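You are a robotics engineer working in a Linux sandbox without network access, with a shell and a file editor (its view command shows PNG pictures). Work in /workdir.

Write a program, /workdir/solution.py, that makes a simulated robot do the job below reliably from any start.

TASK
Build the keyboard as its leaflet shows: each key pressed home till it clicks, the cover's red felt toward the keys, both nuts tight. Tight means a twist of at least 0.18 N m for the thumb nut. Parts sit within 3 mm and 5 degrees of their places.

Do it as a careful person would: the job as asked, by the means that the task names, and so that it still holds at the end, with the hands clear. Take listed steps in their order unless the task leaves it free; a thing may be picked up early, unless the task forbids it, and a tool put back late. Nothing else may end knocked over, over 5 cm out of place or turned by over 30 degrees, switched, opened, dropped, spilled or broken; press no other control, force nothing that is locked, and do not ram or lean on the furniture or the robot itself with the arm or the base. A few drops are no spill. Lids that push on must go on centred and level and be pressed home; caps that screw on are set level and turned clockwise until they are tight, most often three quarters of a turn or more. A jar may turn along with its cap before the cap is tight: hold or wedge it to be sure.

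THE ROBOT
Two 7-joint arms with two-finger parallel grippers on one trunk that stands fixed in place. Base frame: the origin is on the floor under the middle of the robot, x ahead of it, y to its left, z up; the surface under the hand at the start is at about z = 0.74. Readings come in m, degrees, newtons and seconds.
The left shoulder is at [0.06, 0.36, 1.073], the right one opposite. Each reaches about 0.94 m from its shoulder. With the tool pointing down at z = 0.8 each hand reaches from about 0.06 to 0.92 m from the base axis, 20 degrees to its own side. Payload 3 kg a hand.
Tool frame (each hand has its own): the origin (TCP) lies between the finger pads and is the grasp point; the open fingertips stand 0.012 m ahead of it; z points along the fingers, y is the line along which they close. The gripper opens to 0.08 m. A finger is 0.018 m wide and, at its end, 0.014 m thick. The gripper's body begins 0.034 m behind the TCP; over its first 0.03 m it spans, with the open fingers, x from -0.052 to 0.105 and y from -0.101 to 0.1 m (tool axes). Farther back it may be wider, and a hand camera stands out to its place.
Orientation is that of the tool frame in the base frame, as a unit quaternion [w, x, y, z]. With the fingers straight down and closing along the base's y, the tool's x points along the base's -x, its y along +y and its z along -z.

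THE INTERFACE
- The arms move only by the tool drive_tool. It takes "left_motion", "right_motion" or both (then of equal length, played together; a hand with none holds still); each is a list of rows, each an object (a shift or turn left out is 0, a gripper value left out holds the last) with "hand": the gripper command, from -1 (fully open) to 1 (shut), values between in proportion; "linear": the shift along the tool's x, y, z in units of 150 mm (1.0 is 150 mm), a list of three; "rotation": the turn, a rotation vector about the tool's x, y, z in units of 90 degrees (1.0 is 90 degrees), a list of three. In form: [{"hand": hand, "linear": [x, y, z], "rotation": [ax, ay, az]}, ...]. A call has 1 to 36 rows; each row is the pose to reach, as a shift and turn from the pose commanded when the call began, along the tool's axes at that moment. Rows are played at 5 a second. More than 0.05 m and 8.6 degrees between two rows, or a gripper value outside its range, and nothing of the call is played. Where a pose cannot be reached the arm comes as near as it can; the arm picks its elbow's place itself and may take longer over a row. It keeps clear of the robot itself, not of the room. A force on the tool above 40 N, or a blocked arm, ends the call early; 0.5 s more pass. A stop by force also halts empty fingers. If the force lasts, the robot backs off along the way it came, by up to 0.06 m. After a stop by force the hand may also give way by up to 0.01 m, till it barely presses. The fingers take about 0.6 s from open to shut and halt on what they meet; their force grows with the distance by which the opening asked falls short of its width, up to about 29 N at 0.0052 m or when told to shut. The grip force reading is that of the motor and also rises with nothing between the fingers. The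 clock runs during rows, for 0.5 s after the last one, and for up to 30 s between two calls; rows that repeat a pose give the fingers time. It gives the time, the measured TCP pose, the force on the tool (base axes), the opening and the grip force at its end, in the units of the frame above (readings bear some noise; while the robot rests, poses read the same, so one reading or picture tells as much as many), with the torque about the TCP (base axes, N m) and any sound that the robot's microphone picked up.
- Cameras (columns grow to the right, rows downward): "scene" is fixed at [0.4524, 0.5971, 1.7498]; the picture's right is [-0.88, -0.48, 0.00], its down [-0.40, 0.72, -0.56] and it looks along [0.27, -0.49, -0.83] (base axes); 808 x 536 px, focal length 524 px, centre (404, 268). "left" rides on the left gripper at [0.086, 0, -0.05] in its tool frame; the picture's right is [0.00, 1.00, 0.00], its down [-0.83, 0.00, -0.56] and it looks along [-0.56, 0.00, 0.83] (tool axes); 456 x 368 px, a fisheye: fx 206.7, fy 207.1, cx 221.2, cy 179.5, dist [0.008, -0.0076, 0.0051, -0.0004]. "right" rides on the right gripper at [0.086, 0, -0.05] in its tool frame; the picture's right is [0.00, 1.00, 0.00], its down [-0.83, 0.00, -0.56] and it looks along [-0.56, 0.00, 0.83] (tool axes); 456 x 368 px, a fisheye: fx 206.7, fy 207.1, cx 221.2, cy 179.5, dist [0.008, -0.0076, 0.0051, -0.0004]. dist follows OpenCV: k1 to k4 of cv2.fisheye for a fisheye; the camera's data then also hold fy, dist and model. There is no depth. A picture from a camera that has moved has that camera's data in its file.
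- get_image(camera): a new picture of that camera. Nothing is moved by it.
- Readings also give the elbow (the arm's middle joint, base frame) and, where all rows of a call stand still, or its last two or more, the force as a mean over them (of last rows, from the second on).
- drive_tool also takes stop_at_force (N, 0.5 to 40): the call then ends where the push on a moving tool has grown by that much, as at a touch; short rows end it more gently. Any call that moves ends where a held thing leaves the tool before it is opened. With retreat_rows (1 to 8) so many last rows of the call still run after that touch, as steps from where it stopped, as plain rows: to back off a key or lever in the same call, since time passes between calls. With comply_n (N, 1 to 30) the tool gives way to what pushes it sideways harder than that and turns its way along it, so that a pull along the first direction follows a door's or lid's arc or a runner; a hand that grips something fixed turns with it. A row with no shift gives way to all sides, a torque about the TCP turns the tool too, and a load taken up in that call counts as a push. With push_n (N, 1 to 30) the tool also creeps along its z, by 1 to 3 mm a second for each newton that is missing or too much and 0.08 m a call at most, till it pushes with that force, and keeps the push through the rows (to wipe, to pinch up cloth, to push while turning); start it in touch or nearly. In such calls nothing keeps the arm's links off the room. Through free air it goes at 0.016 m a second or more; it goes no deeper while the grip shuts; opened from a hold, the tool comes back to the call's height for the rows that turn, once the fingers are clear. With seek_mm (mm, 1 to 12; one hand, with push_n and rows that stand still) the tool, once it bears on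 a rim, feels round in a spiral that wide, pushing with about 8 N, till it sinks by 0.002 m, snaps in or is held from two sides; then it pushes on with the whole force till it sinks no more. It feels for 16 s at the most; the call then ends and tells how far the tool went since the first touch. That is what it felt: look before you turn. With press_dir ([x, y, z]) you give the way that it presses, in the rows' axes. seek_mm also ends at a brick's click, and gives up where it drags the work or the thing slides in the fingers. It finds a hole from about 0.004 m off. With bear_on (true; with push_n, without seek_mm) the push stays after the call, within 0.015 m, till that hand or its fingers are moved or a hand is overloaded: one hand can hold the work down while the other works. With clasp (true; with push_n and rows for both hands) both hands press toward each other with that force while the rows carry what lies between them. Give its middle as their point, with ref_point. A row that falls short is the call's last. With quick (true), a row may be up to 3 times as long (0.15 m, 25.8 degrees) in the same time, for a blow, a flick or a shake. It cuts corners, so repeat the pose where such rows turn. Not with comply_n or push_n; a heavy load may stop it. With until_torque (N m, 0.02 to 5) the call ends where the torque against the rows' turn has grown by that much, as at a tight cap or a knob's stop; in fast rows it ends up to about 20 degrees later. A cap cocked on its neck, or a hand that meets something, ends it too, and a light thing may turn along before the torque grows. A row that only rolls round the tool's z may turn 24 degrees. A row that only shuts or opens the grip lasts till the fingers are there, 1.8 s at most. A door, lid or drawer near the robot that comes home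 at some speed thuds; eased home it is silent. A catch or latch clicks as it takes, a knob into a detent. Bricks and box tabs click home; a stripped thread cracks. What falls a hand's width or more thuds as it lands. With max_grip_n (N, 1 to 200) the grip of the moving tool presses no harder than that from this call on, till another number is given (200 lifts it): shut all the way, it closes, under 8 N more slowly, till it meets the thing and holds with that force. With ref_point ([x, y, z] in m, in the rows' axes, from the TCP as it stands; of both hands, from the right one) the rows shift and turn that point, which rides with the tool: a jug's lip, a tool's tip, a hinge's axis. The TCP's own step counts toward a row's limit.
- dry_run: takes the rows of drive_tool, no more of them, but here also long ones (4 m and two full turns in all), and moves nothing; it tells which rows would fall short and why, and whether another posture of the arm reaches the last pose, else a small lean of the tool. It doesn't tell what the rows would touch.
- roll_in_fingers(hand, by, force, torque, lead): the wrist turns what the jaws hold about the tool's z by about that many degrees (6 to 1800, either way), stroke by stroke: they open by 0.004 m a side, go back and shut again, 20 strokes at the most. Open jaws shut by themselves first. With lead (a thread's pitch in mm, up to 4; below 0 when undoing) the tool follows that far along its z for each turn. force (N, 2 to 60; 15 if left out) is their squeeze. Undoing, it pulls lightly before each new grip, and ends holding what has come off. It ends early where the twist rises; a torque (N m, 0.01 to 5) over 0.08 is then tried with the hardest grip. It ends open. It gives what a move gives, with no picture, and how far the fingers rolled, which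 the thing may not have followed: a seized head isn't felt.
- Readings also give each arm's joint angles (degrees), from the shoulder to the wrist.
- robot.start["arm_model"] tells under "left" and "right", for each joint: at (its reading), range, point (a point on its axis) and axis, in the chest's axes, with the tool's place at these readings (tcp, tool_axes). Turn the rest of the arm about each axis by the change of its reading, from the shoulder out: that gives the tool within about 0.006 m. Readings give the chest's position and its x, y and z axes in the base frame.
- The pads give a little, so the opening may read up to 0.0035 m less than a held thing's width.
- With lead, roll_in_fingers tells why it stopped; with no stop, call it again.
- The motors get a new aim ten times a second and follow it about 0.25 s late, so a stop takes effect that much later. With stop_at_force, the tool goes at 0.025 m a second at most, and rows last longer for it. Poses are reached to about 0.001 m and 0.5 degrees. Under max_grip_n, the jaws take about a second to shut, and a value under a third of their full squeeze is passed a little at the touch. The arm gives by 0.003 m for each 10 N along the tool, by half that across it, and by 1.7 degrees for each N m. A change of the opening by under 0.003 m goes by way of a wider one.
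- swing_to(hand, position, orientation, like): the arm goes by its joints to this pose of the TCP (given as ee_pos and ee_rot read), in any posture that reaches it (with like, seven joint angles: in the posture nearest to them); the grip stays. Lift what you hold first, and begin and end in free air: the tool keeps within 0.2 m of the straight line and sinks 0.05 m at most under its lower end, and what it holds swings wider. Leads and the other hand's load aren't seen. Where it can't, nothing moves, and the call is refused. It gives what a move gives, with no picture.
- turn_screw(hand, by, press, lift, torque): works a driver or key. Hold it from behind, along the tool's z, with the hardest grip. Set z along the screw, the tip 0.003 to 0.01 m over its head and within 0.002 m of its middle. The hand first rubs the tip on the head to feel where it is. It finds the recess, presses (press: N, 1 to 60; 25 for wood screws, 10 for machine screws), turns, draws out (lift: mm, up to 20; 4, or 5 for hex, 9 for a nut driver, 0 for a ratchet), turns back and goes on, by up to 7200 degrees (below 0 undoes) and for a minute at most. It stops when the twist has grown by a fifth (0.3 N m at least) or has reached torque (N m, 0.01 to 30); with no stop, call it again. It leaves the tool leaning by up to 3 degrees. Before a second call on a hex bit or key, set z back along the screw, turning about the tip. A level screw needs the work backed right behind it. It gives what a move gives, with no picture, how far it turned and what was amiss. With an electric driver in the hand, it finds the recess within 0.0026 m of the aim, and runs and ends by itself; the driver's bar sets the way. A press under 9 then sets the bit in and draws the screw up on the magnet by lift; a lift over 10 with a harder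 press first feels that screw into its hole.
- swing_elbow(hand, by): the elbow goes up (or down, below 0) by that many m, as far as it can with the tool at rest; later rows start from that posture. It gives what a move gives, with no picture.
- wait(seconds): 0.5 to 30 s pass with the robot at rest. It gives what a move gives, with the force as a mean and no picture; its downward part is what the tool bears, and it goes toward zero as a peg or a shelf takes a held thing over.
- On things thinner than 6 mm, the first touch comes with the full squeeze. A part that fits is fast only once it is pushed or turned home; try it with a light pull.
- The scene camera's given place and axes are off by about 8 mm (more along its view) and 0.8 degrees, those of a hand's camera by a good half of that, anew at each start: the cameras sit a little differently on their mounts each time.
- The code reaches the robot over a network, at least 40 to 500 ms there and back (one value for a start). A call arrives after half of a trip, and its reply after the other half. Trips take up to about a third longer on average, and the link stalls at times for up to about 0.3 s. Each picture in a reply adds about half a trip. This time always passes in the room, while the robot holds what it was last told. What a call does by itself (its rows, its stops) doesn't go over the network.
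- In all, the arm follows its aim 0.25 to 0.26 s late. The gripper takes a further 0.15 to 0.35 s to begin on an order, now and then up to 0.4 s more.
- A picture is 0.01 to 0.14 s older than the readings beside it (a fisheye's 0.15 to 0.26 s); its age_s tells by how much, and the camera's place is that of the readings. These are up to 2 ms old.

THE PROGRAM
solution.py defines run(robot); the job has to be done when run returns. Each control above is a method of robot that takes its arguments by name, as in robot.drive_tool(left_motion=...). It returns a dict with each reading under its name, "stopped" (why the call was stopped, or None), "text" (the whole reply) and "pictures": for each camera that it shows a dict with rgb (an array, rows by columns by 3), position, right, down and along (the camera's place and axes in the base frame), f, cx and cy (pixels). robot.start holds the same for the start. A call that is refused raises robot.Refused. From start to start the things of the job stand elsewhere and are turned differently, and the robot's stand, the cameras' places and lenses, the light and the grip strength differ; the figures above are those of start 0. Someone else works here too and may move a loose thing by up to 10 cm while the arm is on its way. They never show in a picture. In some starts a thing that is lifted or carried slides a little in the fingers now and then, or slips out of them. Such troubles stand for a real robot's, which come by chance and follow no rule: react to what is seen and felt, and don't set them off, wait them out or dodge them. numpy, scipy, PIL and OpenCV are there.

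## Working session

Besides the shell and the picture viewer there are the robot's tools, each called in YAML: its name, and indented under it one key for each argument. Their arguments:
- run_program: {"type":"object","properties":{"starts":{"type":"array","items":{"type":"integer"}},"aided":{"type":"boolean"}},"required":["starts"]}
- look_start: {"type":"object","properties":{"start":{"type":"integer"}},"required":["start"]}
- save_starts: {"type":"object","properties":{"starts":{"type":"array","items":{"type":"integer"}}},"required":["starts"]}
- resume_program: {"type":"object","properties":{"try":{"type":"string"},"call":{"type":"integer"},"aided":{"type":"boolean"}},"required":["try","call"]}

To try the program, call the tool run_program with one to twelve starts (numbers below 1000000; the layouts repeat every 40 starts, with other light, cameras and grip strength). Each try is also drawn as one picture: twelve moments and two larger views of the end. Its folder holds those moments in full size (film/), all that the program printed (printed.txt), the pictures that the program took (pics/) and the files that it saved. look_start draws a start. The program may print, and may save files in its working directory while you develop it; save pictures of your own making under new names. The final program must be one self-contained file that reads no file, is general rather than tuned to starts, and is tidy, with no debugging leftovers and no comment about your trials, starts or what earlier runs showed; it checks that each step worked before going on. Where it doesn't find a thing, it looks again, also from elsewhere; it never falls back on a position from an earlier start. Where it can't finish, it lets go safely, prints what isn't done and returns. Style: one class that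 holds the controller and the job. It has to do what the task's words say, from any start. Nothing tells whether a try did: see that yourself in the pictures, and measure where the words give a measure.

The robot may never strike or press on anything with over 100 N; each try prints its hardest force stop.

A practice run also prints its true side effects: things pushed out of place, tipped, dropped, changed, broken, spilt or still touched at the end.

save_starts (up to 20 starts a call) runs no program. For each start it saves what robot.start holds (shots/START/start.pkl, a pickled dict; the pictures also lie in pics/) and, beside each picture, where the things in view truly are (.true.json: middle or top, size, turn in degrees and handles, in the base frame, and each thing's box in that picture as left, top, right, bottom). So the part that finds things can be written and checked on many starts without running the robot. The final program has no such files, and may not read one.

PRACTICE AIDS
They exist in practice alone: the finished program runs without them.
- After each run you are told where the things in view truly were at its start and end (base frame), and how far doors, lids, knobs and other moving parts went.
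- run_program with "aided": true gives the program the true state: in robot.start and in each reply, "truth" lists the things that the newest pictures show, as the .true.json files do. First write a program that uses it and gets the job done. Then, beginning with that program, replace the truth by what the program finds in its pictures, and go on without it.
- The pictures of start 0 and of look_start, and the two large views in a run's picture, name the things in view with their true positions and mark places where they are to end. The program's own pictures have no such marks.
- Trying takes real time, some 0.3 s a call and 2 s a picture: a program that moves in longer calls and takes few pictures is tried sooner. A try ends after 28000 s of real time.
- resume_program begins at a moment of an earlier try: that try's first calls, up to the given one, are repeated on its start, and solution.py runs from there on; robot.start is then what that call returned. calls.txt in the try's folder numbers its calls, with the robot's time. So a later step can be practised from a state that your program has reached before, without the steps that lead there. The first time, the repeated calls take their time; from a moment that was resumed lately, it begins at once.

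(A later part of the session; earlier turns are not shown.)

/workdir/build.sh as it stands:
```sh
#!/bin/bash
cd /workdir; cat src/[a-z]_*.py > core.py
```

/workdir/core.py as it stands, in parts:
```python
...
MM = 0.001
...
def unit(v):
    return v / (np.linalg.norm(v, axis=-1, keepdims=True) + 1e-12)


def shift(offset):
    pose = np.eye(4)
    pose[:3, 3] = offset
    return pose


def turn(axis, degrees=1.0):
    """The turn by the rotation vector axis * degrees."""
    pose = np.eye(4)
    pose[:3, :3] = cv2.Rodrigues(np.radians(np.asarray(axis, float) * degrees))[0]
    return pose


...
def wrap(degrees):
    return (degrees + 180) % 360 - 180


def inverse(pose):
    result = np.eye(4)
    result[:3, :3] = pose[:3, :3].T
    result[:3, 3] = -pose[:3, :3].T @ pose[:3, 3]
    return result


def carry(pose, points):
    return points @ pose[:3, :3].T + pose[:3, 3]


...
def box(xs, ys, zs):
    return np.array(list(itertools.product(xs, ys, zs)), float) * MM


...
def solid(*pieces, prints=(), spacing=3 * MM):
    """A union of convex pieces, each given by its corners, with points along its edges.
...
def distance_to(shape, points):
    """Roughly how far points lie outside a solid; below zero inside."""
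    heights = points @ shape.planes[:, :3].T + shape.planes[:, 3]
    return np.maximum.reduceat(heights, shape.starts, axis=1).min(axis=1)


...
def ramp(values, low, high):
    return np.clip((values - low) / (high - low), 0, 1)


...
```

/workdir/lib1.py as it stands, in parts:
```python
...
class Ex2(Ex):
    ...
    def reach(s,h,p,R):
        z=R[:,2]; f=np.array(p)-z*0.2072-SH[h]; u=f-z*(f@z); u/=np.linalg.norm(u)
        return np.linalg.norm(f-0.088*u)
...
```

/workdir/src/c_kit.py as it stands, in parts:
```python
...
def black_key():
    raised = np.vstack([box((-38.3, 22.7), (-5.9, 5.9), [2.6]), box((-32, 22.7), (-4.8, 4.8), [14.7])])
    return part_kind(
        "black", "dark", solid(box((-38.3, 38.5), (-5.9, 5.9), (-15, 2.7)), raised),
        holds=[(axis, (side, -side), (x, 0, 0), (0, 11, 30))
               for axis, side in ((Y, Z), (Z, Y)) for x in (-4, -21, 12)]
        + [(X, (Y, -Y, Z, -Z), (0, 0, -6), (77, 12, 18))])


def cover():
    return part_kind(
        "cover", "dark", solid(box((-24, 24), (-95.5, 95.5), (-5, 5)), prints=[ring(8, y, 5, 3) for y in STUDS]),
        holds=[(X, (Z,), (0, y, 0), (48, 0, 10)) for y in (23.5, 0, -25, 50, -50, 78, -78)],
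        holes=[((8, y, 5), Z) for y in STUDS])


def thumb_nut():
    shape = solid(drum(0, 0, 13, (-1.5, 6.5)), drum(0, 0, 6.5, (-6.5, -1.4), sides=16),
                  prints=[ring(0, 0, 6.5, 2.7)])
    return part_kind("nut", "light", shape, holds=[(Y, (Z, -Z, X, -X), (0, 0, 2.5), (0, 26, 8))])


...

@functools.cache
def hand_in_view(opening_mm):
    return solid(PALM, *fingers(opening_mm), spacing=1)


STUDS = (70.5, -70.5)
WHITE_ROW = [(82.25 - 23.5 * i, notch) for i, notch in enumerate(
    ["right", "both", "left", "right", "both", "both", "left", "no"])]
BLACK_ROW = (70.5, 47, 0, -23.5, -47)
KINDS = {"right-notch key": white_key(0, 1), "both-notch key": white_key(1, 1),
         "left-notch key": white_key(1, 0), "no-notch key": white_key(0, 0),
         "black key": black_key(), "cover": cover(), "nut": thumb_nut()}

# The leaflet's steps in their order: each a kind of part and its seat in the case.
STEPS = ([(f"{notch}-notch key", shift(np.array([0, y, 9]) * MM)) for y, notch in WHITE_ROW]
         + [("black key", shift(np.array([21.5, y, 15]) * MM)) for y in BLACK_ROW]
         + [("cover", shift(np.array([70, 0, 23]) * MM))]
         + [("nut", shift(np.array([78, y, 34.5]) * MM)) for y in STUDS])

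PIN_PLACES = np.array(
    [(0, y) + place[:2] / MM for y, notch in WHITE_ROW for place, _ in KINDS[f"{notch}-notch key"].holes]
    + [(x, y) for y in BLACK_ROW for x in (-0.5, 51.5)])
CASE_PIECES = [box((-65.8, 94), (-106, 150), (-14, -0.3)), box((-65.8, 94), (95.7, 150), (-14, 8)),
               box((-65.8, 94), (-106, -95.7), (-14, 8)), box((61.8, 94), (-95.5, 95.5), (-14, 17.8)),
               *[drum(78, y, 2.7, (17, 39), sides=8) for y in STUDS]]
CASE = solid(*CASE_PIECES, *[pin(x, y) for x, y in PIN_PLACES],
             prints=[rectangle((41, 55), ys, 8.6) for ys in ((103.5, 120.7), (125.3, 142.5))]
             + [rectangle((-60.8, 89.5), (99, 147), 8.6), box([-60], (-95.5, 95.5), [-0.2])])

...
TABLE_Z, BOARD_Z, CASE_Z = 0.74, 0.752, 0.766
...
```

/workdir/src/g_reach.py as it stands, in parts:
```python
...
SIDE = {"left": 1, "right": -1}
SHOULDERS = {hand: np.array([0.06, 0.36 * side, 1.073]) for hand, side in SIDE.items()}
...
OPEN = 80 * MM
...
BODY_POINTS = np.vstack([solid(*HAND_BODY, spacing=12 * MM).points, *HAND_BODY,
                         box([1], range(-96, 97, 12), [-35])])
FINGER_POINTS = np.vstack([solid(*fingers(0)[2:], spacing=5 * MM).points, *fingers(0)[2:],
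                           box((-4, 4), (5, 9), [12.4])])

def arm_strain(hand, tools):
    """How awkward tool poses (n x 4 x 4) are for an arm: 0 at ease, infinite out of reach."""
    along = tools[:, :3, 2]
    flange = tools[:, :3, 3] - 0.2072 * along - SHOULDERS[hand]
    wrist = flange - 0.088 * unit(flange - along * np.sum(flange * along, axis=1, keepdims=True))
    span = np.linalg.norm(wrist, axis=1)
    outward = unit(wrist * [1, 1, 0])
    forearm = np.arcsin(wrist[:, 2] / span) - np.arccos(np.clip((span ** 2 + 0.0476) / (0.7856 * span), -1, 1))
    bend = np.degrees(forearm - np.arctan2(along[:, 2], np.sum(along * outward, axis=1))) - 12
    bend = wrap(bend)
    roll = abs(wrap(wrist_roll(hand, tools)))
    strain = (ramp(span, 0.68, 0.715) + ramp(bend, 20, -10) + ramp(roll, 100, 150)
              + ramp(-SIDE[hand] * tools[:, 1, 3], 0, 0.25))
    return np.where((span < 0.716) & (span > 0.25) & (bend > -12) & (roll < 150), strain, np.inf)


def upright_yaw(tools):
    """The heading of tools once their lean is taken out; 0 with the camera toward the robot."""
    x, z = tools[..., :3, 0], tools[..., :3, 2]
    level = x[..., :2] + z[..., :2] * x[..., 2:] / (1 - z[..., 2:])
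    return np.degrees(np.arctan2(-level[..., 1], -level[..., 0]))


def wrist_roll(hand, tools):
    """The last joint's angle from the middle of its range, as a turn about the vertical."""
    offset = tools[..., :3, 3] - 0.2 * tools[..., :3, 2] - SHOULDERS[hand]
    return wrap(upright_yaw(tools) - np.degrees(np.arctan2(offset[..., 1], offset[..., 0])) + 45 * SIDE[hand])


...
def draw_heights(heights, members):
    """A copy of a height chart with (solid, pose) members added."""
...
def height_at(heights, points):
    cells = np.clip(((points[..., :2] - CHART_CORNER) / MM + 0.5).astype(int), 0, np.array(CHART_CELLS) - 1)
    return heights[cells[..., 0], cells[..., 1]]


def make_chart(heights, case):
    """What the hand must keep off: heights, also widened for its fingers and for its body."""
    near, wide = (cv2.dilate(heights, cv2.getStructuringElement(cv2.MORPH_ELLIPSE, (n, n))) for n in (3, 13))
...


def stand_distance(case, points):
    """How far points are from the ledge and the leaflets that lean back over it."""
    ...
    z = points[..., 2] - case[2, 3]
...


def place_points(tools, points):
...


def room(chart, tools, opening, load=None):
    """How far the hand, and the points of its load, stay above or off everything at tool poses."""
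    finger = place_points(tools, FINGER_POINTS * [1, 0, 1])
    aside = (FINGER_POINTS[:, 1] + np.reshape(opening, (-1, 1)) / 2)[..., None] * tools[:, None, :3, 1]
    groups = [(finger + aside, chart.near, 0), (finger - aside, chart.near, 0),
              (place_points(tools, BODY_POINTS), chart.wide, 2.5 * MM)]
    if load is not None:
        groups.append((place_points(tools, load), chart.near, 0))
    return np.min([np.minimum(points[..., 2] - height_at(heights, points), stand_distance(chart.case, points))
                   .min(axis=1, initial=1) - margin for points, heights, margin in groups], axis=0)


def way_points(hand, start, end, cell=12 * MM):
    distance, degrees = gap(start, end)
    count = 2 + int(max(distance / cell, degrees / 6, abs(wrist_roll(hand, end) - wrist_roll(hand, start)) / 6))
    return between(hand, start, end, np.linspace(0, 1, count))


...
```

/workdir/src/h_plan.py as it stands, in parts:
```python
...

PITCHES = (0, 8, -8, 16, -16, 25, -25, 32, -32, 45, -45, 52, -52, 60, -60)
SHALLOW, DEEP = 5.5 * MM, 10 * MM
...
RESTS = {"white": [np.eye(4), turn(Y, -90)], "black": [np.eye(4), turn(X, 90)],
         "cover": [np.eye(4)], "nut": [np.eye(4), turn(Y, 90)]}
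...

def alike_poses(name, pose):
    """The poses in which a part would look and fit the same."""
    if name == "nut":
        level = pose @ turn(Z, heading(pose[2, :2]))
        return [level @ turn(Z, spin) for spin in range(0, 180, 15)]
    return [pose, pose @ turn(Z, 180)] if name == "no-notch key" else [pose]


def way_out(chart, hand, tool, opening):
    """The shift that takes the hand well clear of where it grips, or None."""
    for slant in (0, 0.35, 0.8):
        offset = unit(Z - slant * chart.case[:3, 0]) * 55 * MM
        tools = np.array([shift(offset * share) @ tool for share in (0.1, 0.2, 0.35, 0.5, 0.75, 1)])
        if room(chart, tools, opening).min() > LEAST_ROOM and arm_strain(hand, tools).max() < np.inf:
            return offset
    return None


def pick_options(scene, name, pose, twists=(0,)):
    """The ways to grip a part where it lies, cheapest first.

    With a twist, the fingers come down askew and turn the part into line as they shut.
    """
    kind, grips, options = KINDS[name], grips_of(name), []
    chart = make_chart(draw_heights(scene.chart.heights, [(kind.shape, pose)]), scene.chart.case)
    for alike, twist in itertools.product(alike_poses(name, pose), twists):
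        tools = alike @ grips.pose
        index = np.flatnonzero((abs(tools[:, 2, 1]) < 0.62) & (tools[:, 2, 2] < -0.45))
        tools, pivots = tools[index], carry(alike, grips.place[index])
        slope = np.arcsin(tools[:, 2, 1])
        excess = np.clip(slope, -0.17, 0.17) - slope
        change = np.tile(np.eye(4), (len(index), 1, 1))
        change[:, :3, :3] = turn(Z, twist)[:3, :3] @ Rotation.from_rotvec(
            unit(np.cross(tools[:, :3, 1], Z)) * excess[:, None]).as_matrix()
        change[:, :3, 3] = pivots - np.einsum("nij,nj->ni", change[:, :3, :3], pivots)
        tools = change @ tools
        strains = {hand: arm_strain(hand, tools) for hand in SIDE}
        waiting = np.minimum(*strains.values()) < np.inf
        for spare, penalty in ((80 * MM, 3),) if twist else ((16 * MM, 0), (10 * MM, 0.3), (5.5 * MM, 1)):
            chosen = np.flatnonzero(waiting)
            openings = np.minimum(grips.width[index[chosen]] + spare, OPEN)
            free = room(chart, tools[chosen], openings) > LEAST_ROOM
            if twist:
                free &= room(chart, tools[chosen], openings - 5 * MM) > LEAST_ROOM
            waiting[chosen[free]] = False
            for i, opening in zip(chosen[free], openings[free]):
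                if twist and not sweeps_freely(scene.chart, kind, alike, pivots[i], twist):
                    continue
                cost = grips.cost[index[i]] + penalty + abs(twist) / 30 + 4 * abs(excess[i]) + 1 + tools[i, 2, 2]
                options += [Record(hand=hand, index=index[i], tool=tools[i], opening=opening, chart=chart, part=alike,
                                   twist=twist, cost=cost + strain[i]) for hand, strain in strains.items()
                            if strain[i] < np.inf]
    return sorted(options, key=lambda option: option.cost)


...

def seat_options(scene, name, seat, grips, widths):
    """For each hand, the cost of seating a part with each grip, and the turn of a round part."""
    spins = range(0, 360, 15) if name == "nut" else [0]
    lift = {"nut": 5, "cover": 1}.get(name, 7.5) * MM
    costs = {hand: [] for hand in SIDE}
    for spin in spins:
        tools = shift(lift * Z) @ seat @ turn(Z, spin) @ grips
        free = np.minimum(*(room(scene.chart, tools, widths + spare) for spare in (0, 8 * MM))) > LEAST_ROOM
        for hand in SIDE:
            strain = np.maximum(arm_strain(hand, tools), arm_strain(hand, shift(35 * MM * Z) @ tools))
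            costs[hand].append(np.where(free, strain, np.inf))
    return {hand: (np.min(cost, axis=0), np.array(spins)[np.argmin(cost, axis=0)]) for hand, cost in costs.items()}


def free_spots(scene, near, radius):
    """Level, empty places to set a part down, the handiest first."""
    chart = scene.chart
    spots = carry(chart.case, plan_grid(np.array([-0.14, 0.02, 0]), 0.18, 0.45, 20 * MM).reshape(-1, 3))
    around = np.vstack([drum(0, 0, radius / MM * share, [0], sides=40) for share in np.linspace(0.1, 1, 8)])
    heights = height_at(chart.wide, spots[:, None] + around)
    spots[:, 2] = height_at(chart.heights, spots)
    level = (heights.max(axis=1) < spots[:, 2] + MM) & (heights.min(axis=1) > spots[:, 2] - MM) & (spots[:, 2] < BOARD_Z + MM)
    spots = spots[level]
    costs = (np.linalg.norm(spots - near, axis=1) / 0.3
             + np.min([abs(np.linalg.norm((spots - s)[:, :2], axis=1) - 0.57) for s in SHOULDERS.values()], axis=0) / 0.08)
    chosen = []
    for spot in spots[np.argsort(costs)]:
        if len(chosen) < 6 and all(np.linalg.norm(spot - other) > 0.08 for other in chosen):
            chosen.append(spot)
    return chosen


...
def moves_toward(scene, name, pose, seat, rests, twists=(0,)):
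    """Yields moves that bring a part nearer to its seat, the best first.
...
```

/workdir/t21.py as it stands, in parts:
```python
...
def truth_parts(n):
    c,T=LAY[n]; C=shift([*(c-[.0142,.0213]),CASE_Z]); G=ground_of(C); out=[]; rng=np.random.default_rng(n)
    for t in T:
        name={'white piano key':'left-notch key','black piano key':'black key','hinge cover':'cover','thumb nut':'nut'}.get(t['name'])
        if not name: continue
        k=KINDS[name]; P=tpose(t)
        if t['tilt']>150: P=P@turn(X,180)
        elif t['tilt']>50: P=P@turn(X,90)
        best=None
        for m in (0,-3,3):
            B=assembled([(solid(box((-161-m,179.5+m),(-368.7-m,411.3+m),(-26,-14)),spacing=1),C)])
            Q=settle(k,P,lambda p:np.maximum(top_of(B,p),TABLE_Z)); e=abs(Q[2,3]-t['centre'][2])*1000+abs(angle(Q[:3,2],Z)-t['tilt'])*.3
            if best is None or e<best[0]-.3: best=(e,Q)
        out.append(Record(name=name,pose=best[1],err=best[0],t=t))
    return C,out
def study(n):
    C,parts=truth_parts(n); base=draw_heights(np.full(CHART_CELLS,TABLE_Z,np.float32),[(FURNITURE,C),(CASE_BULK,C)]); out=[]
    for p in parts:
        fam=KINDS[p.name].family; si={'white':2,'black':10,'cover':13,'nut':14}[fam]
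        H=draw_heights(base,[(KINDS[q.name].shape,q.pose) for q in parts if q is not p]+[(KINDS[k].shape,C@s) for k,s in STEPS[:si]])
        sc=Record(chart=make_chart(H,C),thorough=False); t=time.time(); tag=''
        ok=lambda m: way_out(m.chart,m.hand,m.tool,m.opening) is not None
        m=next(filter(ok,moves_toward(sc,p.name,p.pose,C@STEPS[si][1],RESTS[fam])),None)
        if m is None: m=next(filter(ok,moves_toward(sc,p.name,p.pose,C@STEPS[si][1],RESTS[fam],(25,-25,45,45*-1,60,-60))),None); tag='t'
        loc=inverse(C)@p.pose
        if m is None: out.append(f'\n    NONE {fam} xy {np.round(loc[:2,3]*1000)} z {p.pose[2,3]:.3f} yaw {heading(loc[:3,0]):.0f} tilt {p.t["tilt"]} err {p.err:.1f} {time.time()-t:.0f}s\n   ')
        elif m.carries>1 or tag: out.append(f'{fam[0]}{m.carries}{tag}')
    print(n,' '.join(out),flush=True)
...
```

```bash
cd /workdir && export OMP_NUM_THREADS=1 OPENBLAS_NUM_THREADS=1; (python t21.py $(seq 0 19) > /tmp/a.txt &  python t21.py $(seq 20 39) > /tmp/b.txt; wait); cat /tmp/a.txt /tmp/b.txt | grep -v '^ *$'
```

```text
0 
    NONE white xy [145.  17.] z 0.761 yaw -80 tilt 0 err 0.0 0s
    b1t 
    NONE nut xy [ 170. -117.] z 0.758 yaw 35 tilt 0 err 0.5 1s
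1 w2 w3 w2t
2 w3 w2 w3t w2t 
    NONE black xy [ 127. -389.] z 0.746 yaw -1 tilt 90 err 0.1 0s
3 b2 b2
4 
    NONE black xy [-186. -354.] z 0.746 yaw 115 tilt 90 err 0.1 3s
    NONE black xy [ 123. -405.] z 0.746 yaw 31 tilt 90 err 0.1 1s
    NONE nut xy [-195. -176.] z 0.746 yaw 132 tilt 180 err 0.5 1s
    n2
5 w2t w3t
6 w2t 
    NONE black xy [167.  93.] z 0.767 yaw -97 tilt 0 err 0.0 0s
    b2
7 
    NONE white xy [ 91. 425.] z 0.749 yaw 0 tilt 33 err 14.9 0s
    NONE white xy [176. 362.] z 0.761 yaw -90 tilt 0 err 0.0 0s
    NONE nut xy [ 171. -250.] z 0.758 yaw 141 tilt 0 err 0.5 0s
8 w3 b2t b2
9 
    NONE white xy [-53. 430.] z 0.749 yaw -176 tilt 0 err 0.0 0s
    w2t 
    NONE black xy [ 171. -184.] z 0.767 yaw 105 tilt 0 err 0.0 0s
10 w2t 
    NONE black xy [169.  36.] z 0.767 yaw 83 tilt 0 err 0.0 0s
    NONE black xy [170. -90.] z 0.767 yaw -86 tilt 0 err 0.0 0s
11 w2t w3 b1t b1t
12 w3 w2t b1t b2t b1t
13 w1t b1t 
    NONE black xy [ 176. -376.] z 0.765 yaw -73 tilt 17 err 1.0 0s
    b1t b2 n2t
14 
    NONE cover xy [-156. -380.] z 0.751 yaw -162 tilt 6 err 7.4 0s
    w3 w2 b2t
15 w2t w2 w2
16 
    NONE white xy [-177.  215.] z 0.749 yaw -86 tilt 0 err 0.0 0s
    w2 b2t
17 w2t w3
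18 w1t w3 
    NONE black xy [-184. -153.] z 0.746 yaw 98 tilt 104 err 9.3 4s
    b1t
19 w2 w3 b1t 
    NONE black xy [-189. -197.] z 0.746 yaw -76 tilt 99 err 7.8 2s
20 w2 w2t
21 w2t 
    NONE black xy [-194.  -94.] z 0.746 yaw 139 tilt 90 err 0.1 4s
22 w3 w3 w2t w1t b1t b1t b2t
23 
    NONE white xy [172. 218.] z 0.761 yaw -83 tilt 0 err 0.0 0s
    w2 
    NONE white xy [124.  40.] z 0.761 yaw 90 tilt 0 err 0.0 0s
    n2
24 w1t 
    NONE white xy [-180.  221.] z 0.749 yaw -88 tilt 0 err 0.0 0s
    w3
25 
    NONE white xy [161.  93.] z 0.761 yaw 83 tilt 0 err 0.0 0s
26 
    NONE white xy [158.  59.] z 0.761 yaw -92 tilt 0 err 0.0 0s
    NONE black xy [ -36. -386.] z 0.746 yaw -1 tilt 90 err 0.1 1s
27 c2 w3 b2t
28 w3 w3 b1t 
    NONE nut xy [170. -35.] z 0.758 yaw -77 tilt 0 err 0.5 0s
    NONE nut xy [-168. -254.] z 0.753 yaw -121 tilt 59 err 10.3 1s
29 
    NONE cover xy [  64. -199.] z 0.757 yaw 114 tilt 0 err 0.0 2s
    b1t 
    NONE nut xy [ -30. -300.] z 0.758 yaw 48 tilt 0 err 0.5 10s
    NONE nut xy [ -61. -352.] z 0.758 yaw 117 tilt 0 err 0.5 18s
30 w3 w2t w2t 
    NONE black xy [ 142. -399.] z 0.746 yaw 179 tilt 104 err 9.3 0s
    b2
31 w3 w2 b2 
    NONE black xy [158. -13.] z 0.767 yaw 97 tilt 0 err 0.0 0s
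32 
33 b2 
    NONE black xy [ -21. -411.] z 0.746 yaw 44 tilt 90 err 0.1 3s
34 
    NONE cover xy [-112. -374.] z 0.756 yaw 106 tilt 13 err 1.0 2s
    NONE white xy [ 37. 430.] z 0.749 yaw -174 tilt 0 err 0.0 0s
    b2t
35 c2 w3 
    NONE white xy [-179.  232.] z 0.749 yaw 96 tilt 0 err 0.0 0s
    NONE black xy [ 159. -389.] z 0.746 yaw -167 tilt 90 err 0.1 0s
36 w2
37 w2t b1t
38 w2t 
    NONE black xy [ -67. -409.] z 0.746 yaw 19 tilt 90 err 0.1 4s
39 
    NONE white xy [-95. 430.] z 0.749 yaw -178 tilt 0 err 0.0 0s
    w1t 
    NONE white xy [142.  98.] z 0.761 yaw 94 tilt 0 err 0.0 0s
    b2t
```

```bash
cd /workdir && python - <<'E'
p='src/c_kit.py'; s=open(p).read()
s=s.replace("+ [(X, (Y, -Y, Z, -Z), (0, 0, -6), (77, 12, 18))])","+ [(X, (Y, -Y), (0, 0, z), (77, 12, 0)) for z in (-6, -2, -10)]\n        + [(X, (Z, -Z), (0, y, -6), (77, 0, 18)) for y in (0, -4, 4)])")
s=s.replace("for y in (23.5, 0, -25, 50, -50, 78, -78)","for y in (23.5, 0, -25, 50, -45, 82, -66)")
s=s.replace("holds=[(Y, (Z, -Z, X, -X), (0, 0, 2.5), (0, 26, 8))])","holds=[(Y, (Z, -Z), (x, 0, 2.5), (0, 26, 8)) for x in (0, -3, 3)]\n                     + [(Y, (X, -X), (0, 0, 2.5), (0, 26, 0))])")
open(p,'w').write(s)

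p='src/g_reach.py'; s=open(p).read()
a=s.index("def arm_strain"); b=s.index("def upright_yaw")
s=s[:a]+'''def wrist_of(hand, tools):
    """Where the wrist joint lies for tool poses (n x 4 x 4), with the elbow upright."""
    along = tools[:, :3, 2]
    flange = tools[:, :3, 3] - 0.2072 * along - SHOULDERS[hand]
    return flange - 0.088 * unit(flange - along * np.sum(flange * along, axis=1, keepdims=True))


def arm_strain(hand, tools):
    """How awkward tool poses are for an arm: 0 at ease, infinite out of reach."""
    wrist, along = wrist_of(hand, tools), tools[:, :3, 2]
    span = np.linalg.norm(wrist, axis=1)
    forearm = np.arcsin(wrist[:, 2] / span) - np.arccos(np.clip((span ** 2 + 0.0476) / (0.7856 * span), -1, 1))
    bend = wrap(np.degrees(forearm - np.arctan2(along[:, 2], np.sum(along * unit(wrist * [1, 1, 0]), axis=1))) - 12)
    roll = abs(wrist_roll(hand, tools))
    strain = (ramp(span, 0.68, 0.715) + 2 * ramp(bend, 20, -25) + ramp(roll, 100, 150)
              + ramp(-SIDE[hand] * tools[:, 1, 3], 0, 0.25))
    possible = (span < 0.716) & (span > 0.25) & (bend > -26) & (roll < 152)
    return np.where(possible & (wrist[:, 2] + SHOULDERS[hand][2] > CASE_Z + 0.08), strain, np.inf)


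'''+s[b:]
a=s.index("def room("); b=s.index("def way_points")
s=s[:a]+'''def hand_points(tools, opening):
    """Points on the fingers and on the body of the hand, for each tool pose."""
    finger = place_points(tools, FINGER_POINTS * [1, 0, 1])
    aside = (FINGER_POINTS[:, 1] + np.reshape(opening, (-1, 1)) / 2)[..., None] * tools[:, None, :3, 1]
    return np.hstack([finger + aside, finger - aside]), place_points(tools, BODY_POINTS)


def room(chart, tools, opening, load=None):
    """How far the hand, and the points of its load, stay above or off everything at tool poses."""
    finger, body = hand_points(tools, opening)
    groups = [(finger, chart.near, 0), (body, chart.wide, 2 * MM)]
    if load is not None:
        groups.append((place_points(tools, load), chart.near, 0))
    return np.min([np.minimum(points[..., 2] - height_at(heights, points), stand_distance(chart.case, points))
                   .min(axis=1, initial=1) - margin for points, heights, margin in groups], axis=0)


def room_from(shape, pose, tools, opening):
    """How far the hand stays off one solid."""
    points = np.hstack(hand_points(inverse(pose) @ tools, opening))
    return distance_to(shape, points.reshape(-1, 3)).reshape(points.shape[:2]).min(axis=1, initial=1)


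'''+s[b:]
open(p,'w').write(s)

p='src/h_plan.py'; s=open(p).read()
a=s.index("PITCHES = "); b=s.index("RESTS = ")
s=s[:a]+'''PITCHES = [0] + [sign * pitch for pitch in (8, 16, 24, 31, 38, 43, 48, 58) for sign in (1, -1)]
DEPTHS = {"white": (4.2, 5.5, 10), "black": (5.5, 10), "cover": (8,), "nut": (6.5, 9.5)}
LEAST_ROOM = 1.2 * MM
'''+s[b:]
a=s.index("@functools.cache\ndef grips_of"); b=s.index("def alike_poses")
s=s[:a]+'''@functools.cache
def grips_of(name):
    """All grips of a kind of part: the tool's pose in the part's axes, and how good each is."""
    kind, found = KINDS[name], []
    pad = box(np.linspace(-9, 9, 13), [0], np.linspace(-7, 12.4, 14))
    for axis, sides, place, size in kind.holds:
        width = size @ axis
        for side, flip, pitch, depth in itertools.product(sides, (1, -1), PITCHES, DEPTHS[kind.family]):
            pose = np.eye(4)
            pose[:3, :3] = np.array([np.cross(flip * axis, -side), flip * axis, -side]).T
            pose = pose @ turn(Y, pitch)
            offsets = carry(pose, pad)
            level = offsets @ side - (offsets @ side).min()
            touching = level <= depth * MM
            pose[:3, 3] = (place - offsets[touching].mean(axis=0)
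                           + side * (abs(size @ side) / 2 - depth * MM + level[touching].mean()))
            lever = np.linalg.norm((place - kind.middle) * (1 - axis) * (1 - abs(side)))
            cost = (lever / (0.2 * kind.size.max()) + abs(pitch) / 40 + 12 / touching.sum() + (depth < 5)
                    + 2 * (width > 0.07))
            final = side[2] > 0.9 and abs(pitch) < 35 and width < 0.07 and (lever < 26 * MM or name == "cover")
            found.append((pose, width, cost, place, final))
    pose, width, cost, place, final = map(np.array, zip(*found))
    keep = np.concatenate([room_from(kind.shape, np.eye(4), pose[i:i + 100], width[i:i + 100] + 2 * MM) > 0
                           for i in range(0, len(pose), 100)])
    return Record(pose=pose[keep], width=width[keep], cost=cost[keep], place=place[keep], final=final[keep])


'''+s[b:]
a=s.index("def way_out"); b=s.index("def pick_options")
s=s[:a]+'''def way_out(chart, hand, tool, opening, shape, pose):
    """The shift that takes the hand well clear of a part and of all else, or None."""
    for slant in (0, 0.35, 0.8):
        offset = unit(Z - slant * chart.case[:3, 0]) * 55 * MM
        tools = np.array([shift(offset * share) @ tool for share in (0.05, 0.1, 0.2, 0.35, 0.5, 0.75, 1)])
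        if (room(chart, tools, opening).min() > LEAST_ROOM and arm_strain(hand, tools).max() < np.inf
                and room_from(shape, pose, tools, opening).min() > 0):
            return offset
    return None


'''+s[b:]
s=s.replace("    chart = make_chart(draw_heights(scene.chart.heights, [(kind.shape, pose)]), scene.chart.case)\n","")
s=s.replace("free = room(chart, tools[chosen], openings) > LEAST_ROOM","free = room(scene.chart, tools[chosen], openings) > LEAST_ROOM")
s=s.replace("free &= room(chart, tools[chosen], openings - 5 * MM) > LEAST_ROOM","free[free] = room_from(kind.shape, alike, tools[chosen[free]], OPEN) > 2 * MM")
s=s.replace(" chart=chart, part=alike"," part=alike")
a=s.index("def seat_options"); b=s.index("def free_spots")
s=s[:a]+'''def seat_options(scene, name, seat, grips, widths):
    """For each hand, the cost of seating a part with each grip, and the turn of a round part."""
    spins = range(0, 360, 15) if name == "nut" else [0]
    highest = {"nut": 0, "cover": 12}.get(name, 7.5) * MM
    costs = {hand: [] for hand in SIDE}
    for spin in spins:
        tools = seat @ turn(Z, spin) @ grips
        lift = np.maximum(LEAST_ROOM - np.minimum(*(room(scene.chart, tools, widths + s) for s in (0, 8 * MM))), 0)
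        for hand in SIDE:
            strain = np.maximum(arm_strain(hand, tools), arm_strain(hand, shift(35 * MM * Z) @ tools))
            costs[hand].append(np.where(lift <= highest, strain + lift / (8 * MM), np.inf))
    return {hand: (np.min(cost, axis=0), np.array(spins)[np.argmin(cost, axis=0)]) for hand, cost in costs.items()}


'''+s[b:]
open(p,'w').write(s)
p='t21.py'; s=open(p).read()
s=s.replace("way_out(m.chart,m.hand,m.tool,m.opening)","way_out(sc.chart,m.hand,m.tool,m.opening,KINDS[p.name].shape,p.pose)")
s=s.replace("elif t['tilt']>50: P=P@turn(X,90)","elif t['tilt']>50: P=P@turn(X,90)\n        if name!='nut' and t['tilt']>50 and 0: pass")
s=s.replace("        sc=Record(chart","        H0=draw_heights(base,[(KINDS[q.name].shape,q.pose) for q in parts if q is not p])\n        sc=Record(chart")
s=s.replace("        loc=inverse(C)@p.pose","        if m is None:\n            sc=Record(chart=make_chart(H0,C),thorough=False); tag='E'\n            m=next(filter(ok,moves_toward(sc,p.name,p.pose,C@STEPS[si][1],RESTS[fam],(0,25,-25,45,45*-1,60,-60))),None)\n        loc=inverse(C)@p.pose")
s=s.replace("f'\\n    NONE","f'NONE").replace("s\\n   ')","s |')")
open(p,'w').write(s)
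E
./build.sh; export OMP_NUM_THREADS=1 OPENBLAS_NUM_THREADS=1; (python t21.py $(seq 0 19) > /tmp/a.txt &  python t21.py $(seq 20 39) > /tmp/b.txt; wait); cat /tmp/a.txt /tmp/b.txt | grep -v '^ *$'
```

```text
0 NONE white xy [145.  17.] z 0.761 yaw -80 tilt 0 err 0.0 0s | b2 n2t
1 w2 w3 w2t
2 w2 w2 w3t w2t NONE black xy [ 127. -389.] z 0.746 yaw -1 tilt 90 err 0.1 0s |
3 b2 b2
4 NONE black xy [-186. -354.] z 0.746 yaw 115 tilt 90 err 0.1 6s | NONE black xy [ 123. -405.] z 0.746 yaw 31 tilt 90 err 0.1 3s | NONE nut xy [-195. -176.] z 0.746 yaw 132 tilt 180 err 0.5 5s |
5 w2t w3
6 w1t NONE black xy [167.  93.] z 0.767 yaw -97 tilt 0 err 0.0 0s | b2
7 NONE white xy [176. 362.] z 0.761 yaw -90 tilt 0 err 0.0 0s | NONE nut xy [ 171. -250.] z 0.758 yaw 141 tilt 0 err 0.5 1s |
8 w3 b2t b2
9 w2t b2
10 w3t NONE black xy [169.  36.] z 0.767 yaw 83 tilt 0 err 0.0 0s | NONE black xy [170. -90.] z 0.767 yaw -86 tilt 0 err 0.0 0s |
11 w1t w3 b1t b1t
12 w3 w2t b1t b2 b2
13 w1t b1t b2t b2 b2 n2t
14 NONE cover xy [-156. -380.] z 0.751 yaw -162 tilt 6 err 7.4 0s | w2 w2 b2
15 w1t w2 w2
16 w2 b2
17 w2t w2
18 w1t w3 NONE black xy [-184. -153.] z 0.746 yaw 98 tilt 104 err 9.3 9s | b1t
19 w2 b1t NONE black xy [-189. -197.] z 0.746 yaw -76 tilt 99 err 7.8 7s |
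20 w2 w2t
21 w2t NONE black xy [-194.  -94.] z 0.746 yaw 139 tilt 90 err 0.1 11s |
22 w2 w3 w2t w1t b2 b1t b2t
23 NONE white xy [172. 218.] z 0.761 yaw -83 tilt 0 err 0.0 0s | NONE white xy [124.  40.] z 0.761 yaw 90 tilt 0 err 0.0 0s |
24 w1t w2
25 NONE white xy [161.  93.] z 0.761 yaw 83 tilt 0 err 0.0 1s |
26 NONE white xy [158.  59.] z 0.761 yaw -92 tilt 0 err 0.0 0s | NONE black xy [ -36. -386.] z 0.746 yaw -1 tilt 90 err 0.1 4s |
27 w3 b2t
28 w3 w3 b1t NONE nut xy [170. -35.] z 0.758 yaw -77 tilt 0 err 0.5 1s | NONE nut xy [-168. -254.] z 0.753 yaw -121 tilt 59 err 10.3 1s |
29 c2 b1t n2 n2
30 w3 w1t w2t NONE black xy [ 142. -399.] z 0.746 yaw 179 tilt 104 err 9.3 0s | b2
31 w3 w2 b2 NONE black xy [158. -13.] z 0.767 yaw 97 tilt 0 err 0.0 0s |
32 
33 b2 NONE black xy [ -21. -411.] z 0.746 yaw 44 tilt 90 err 0.1 6s |
34 b2t
35 w3 NONE black xy [ 159. -389.] z 0.746 yaw -167 tilt 90 err 0.1 0s |
36 w2
37 w2t b1t
38 NONE white xy [139. -57.] z 0.761 yaw -91 tilt 0 err 0.0 1s | NONE black xy [ -67. -409.] z 0.746 yaw 19 tilt 90 err 0.1 6s |
39 w2 NONE white xy [142.  98.] z 0.761 yaw 94 tilt 0 err 0.0 0s | b2t
```

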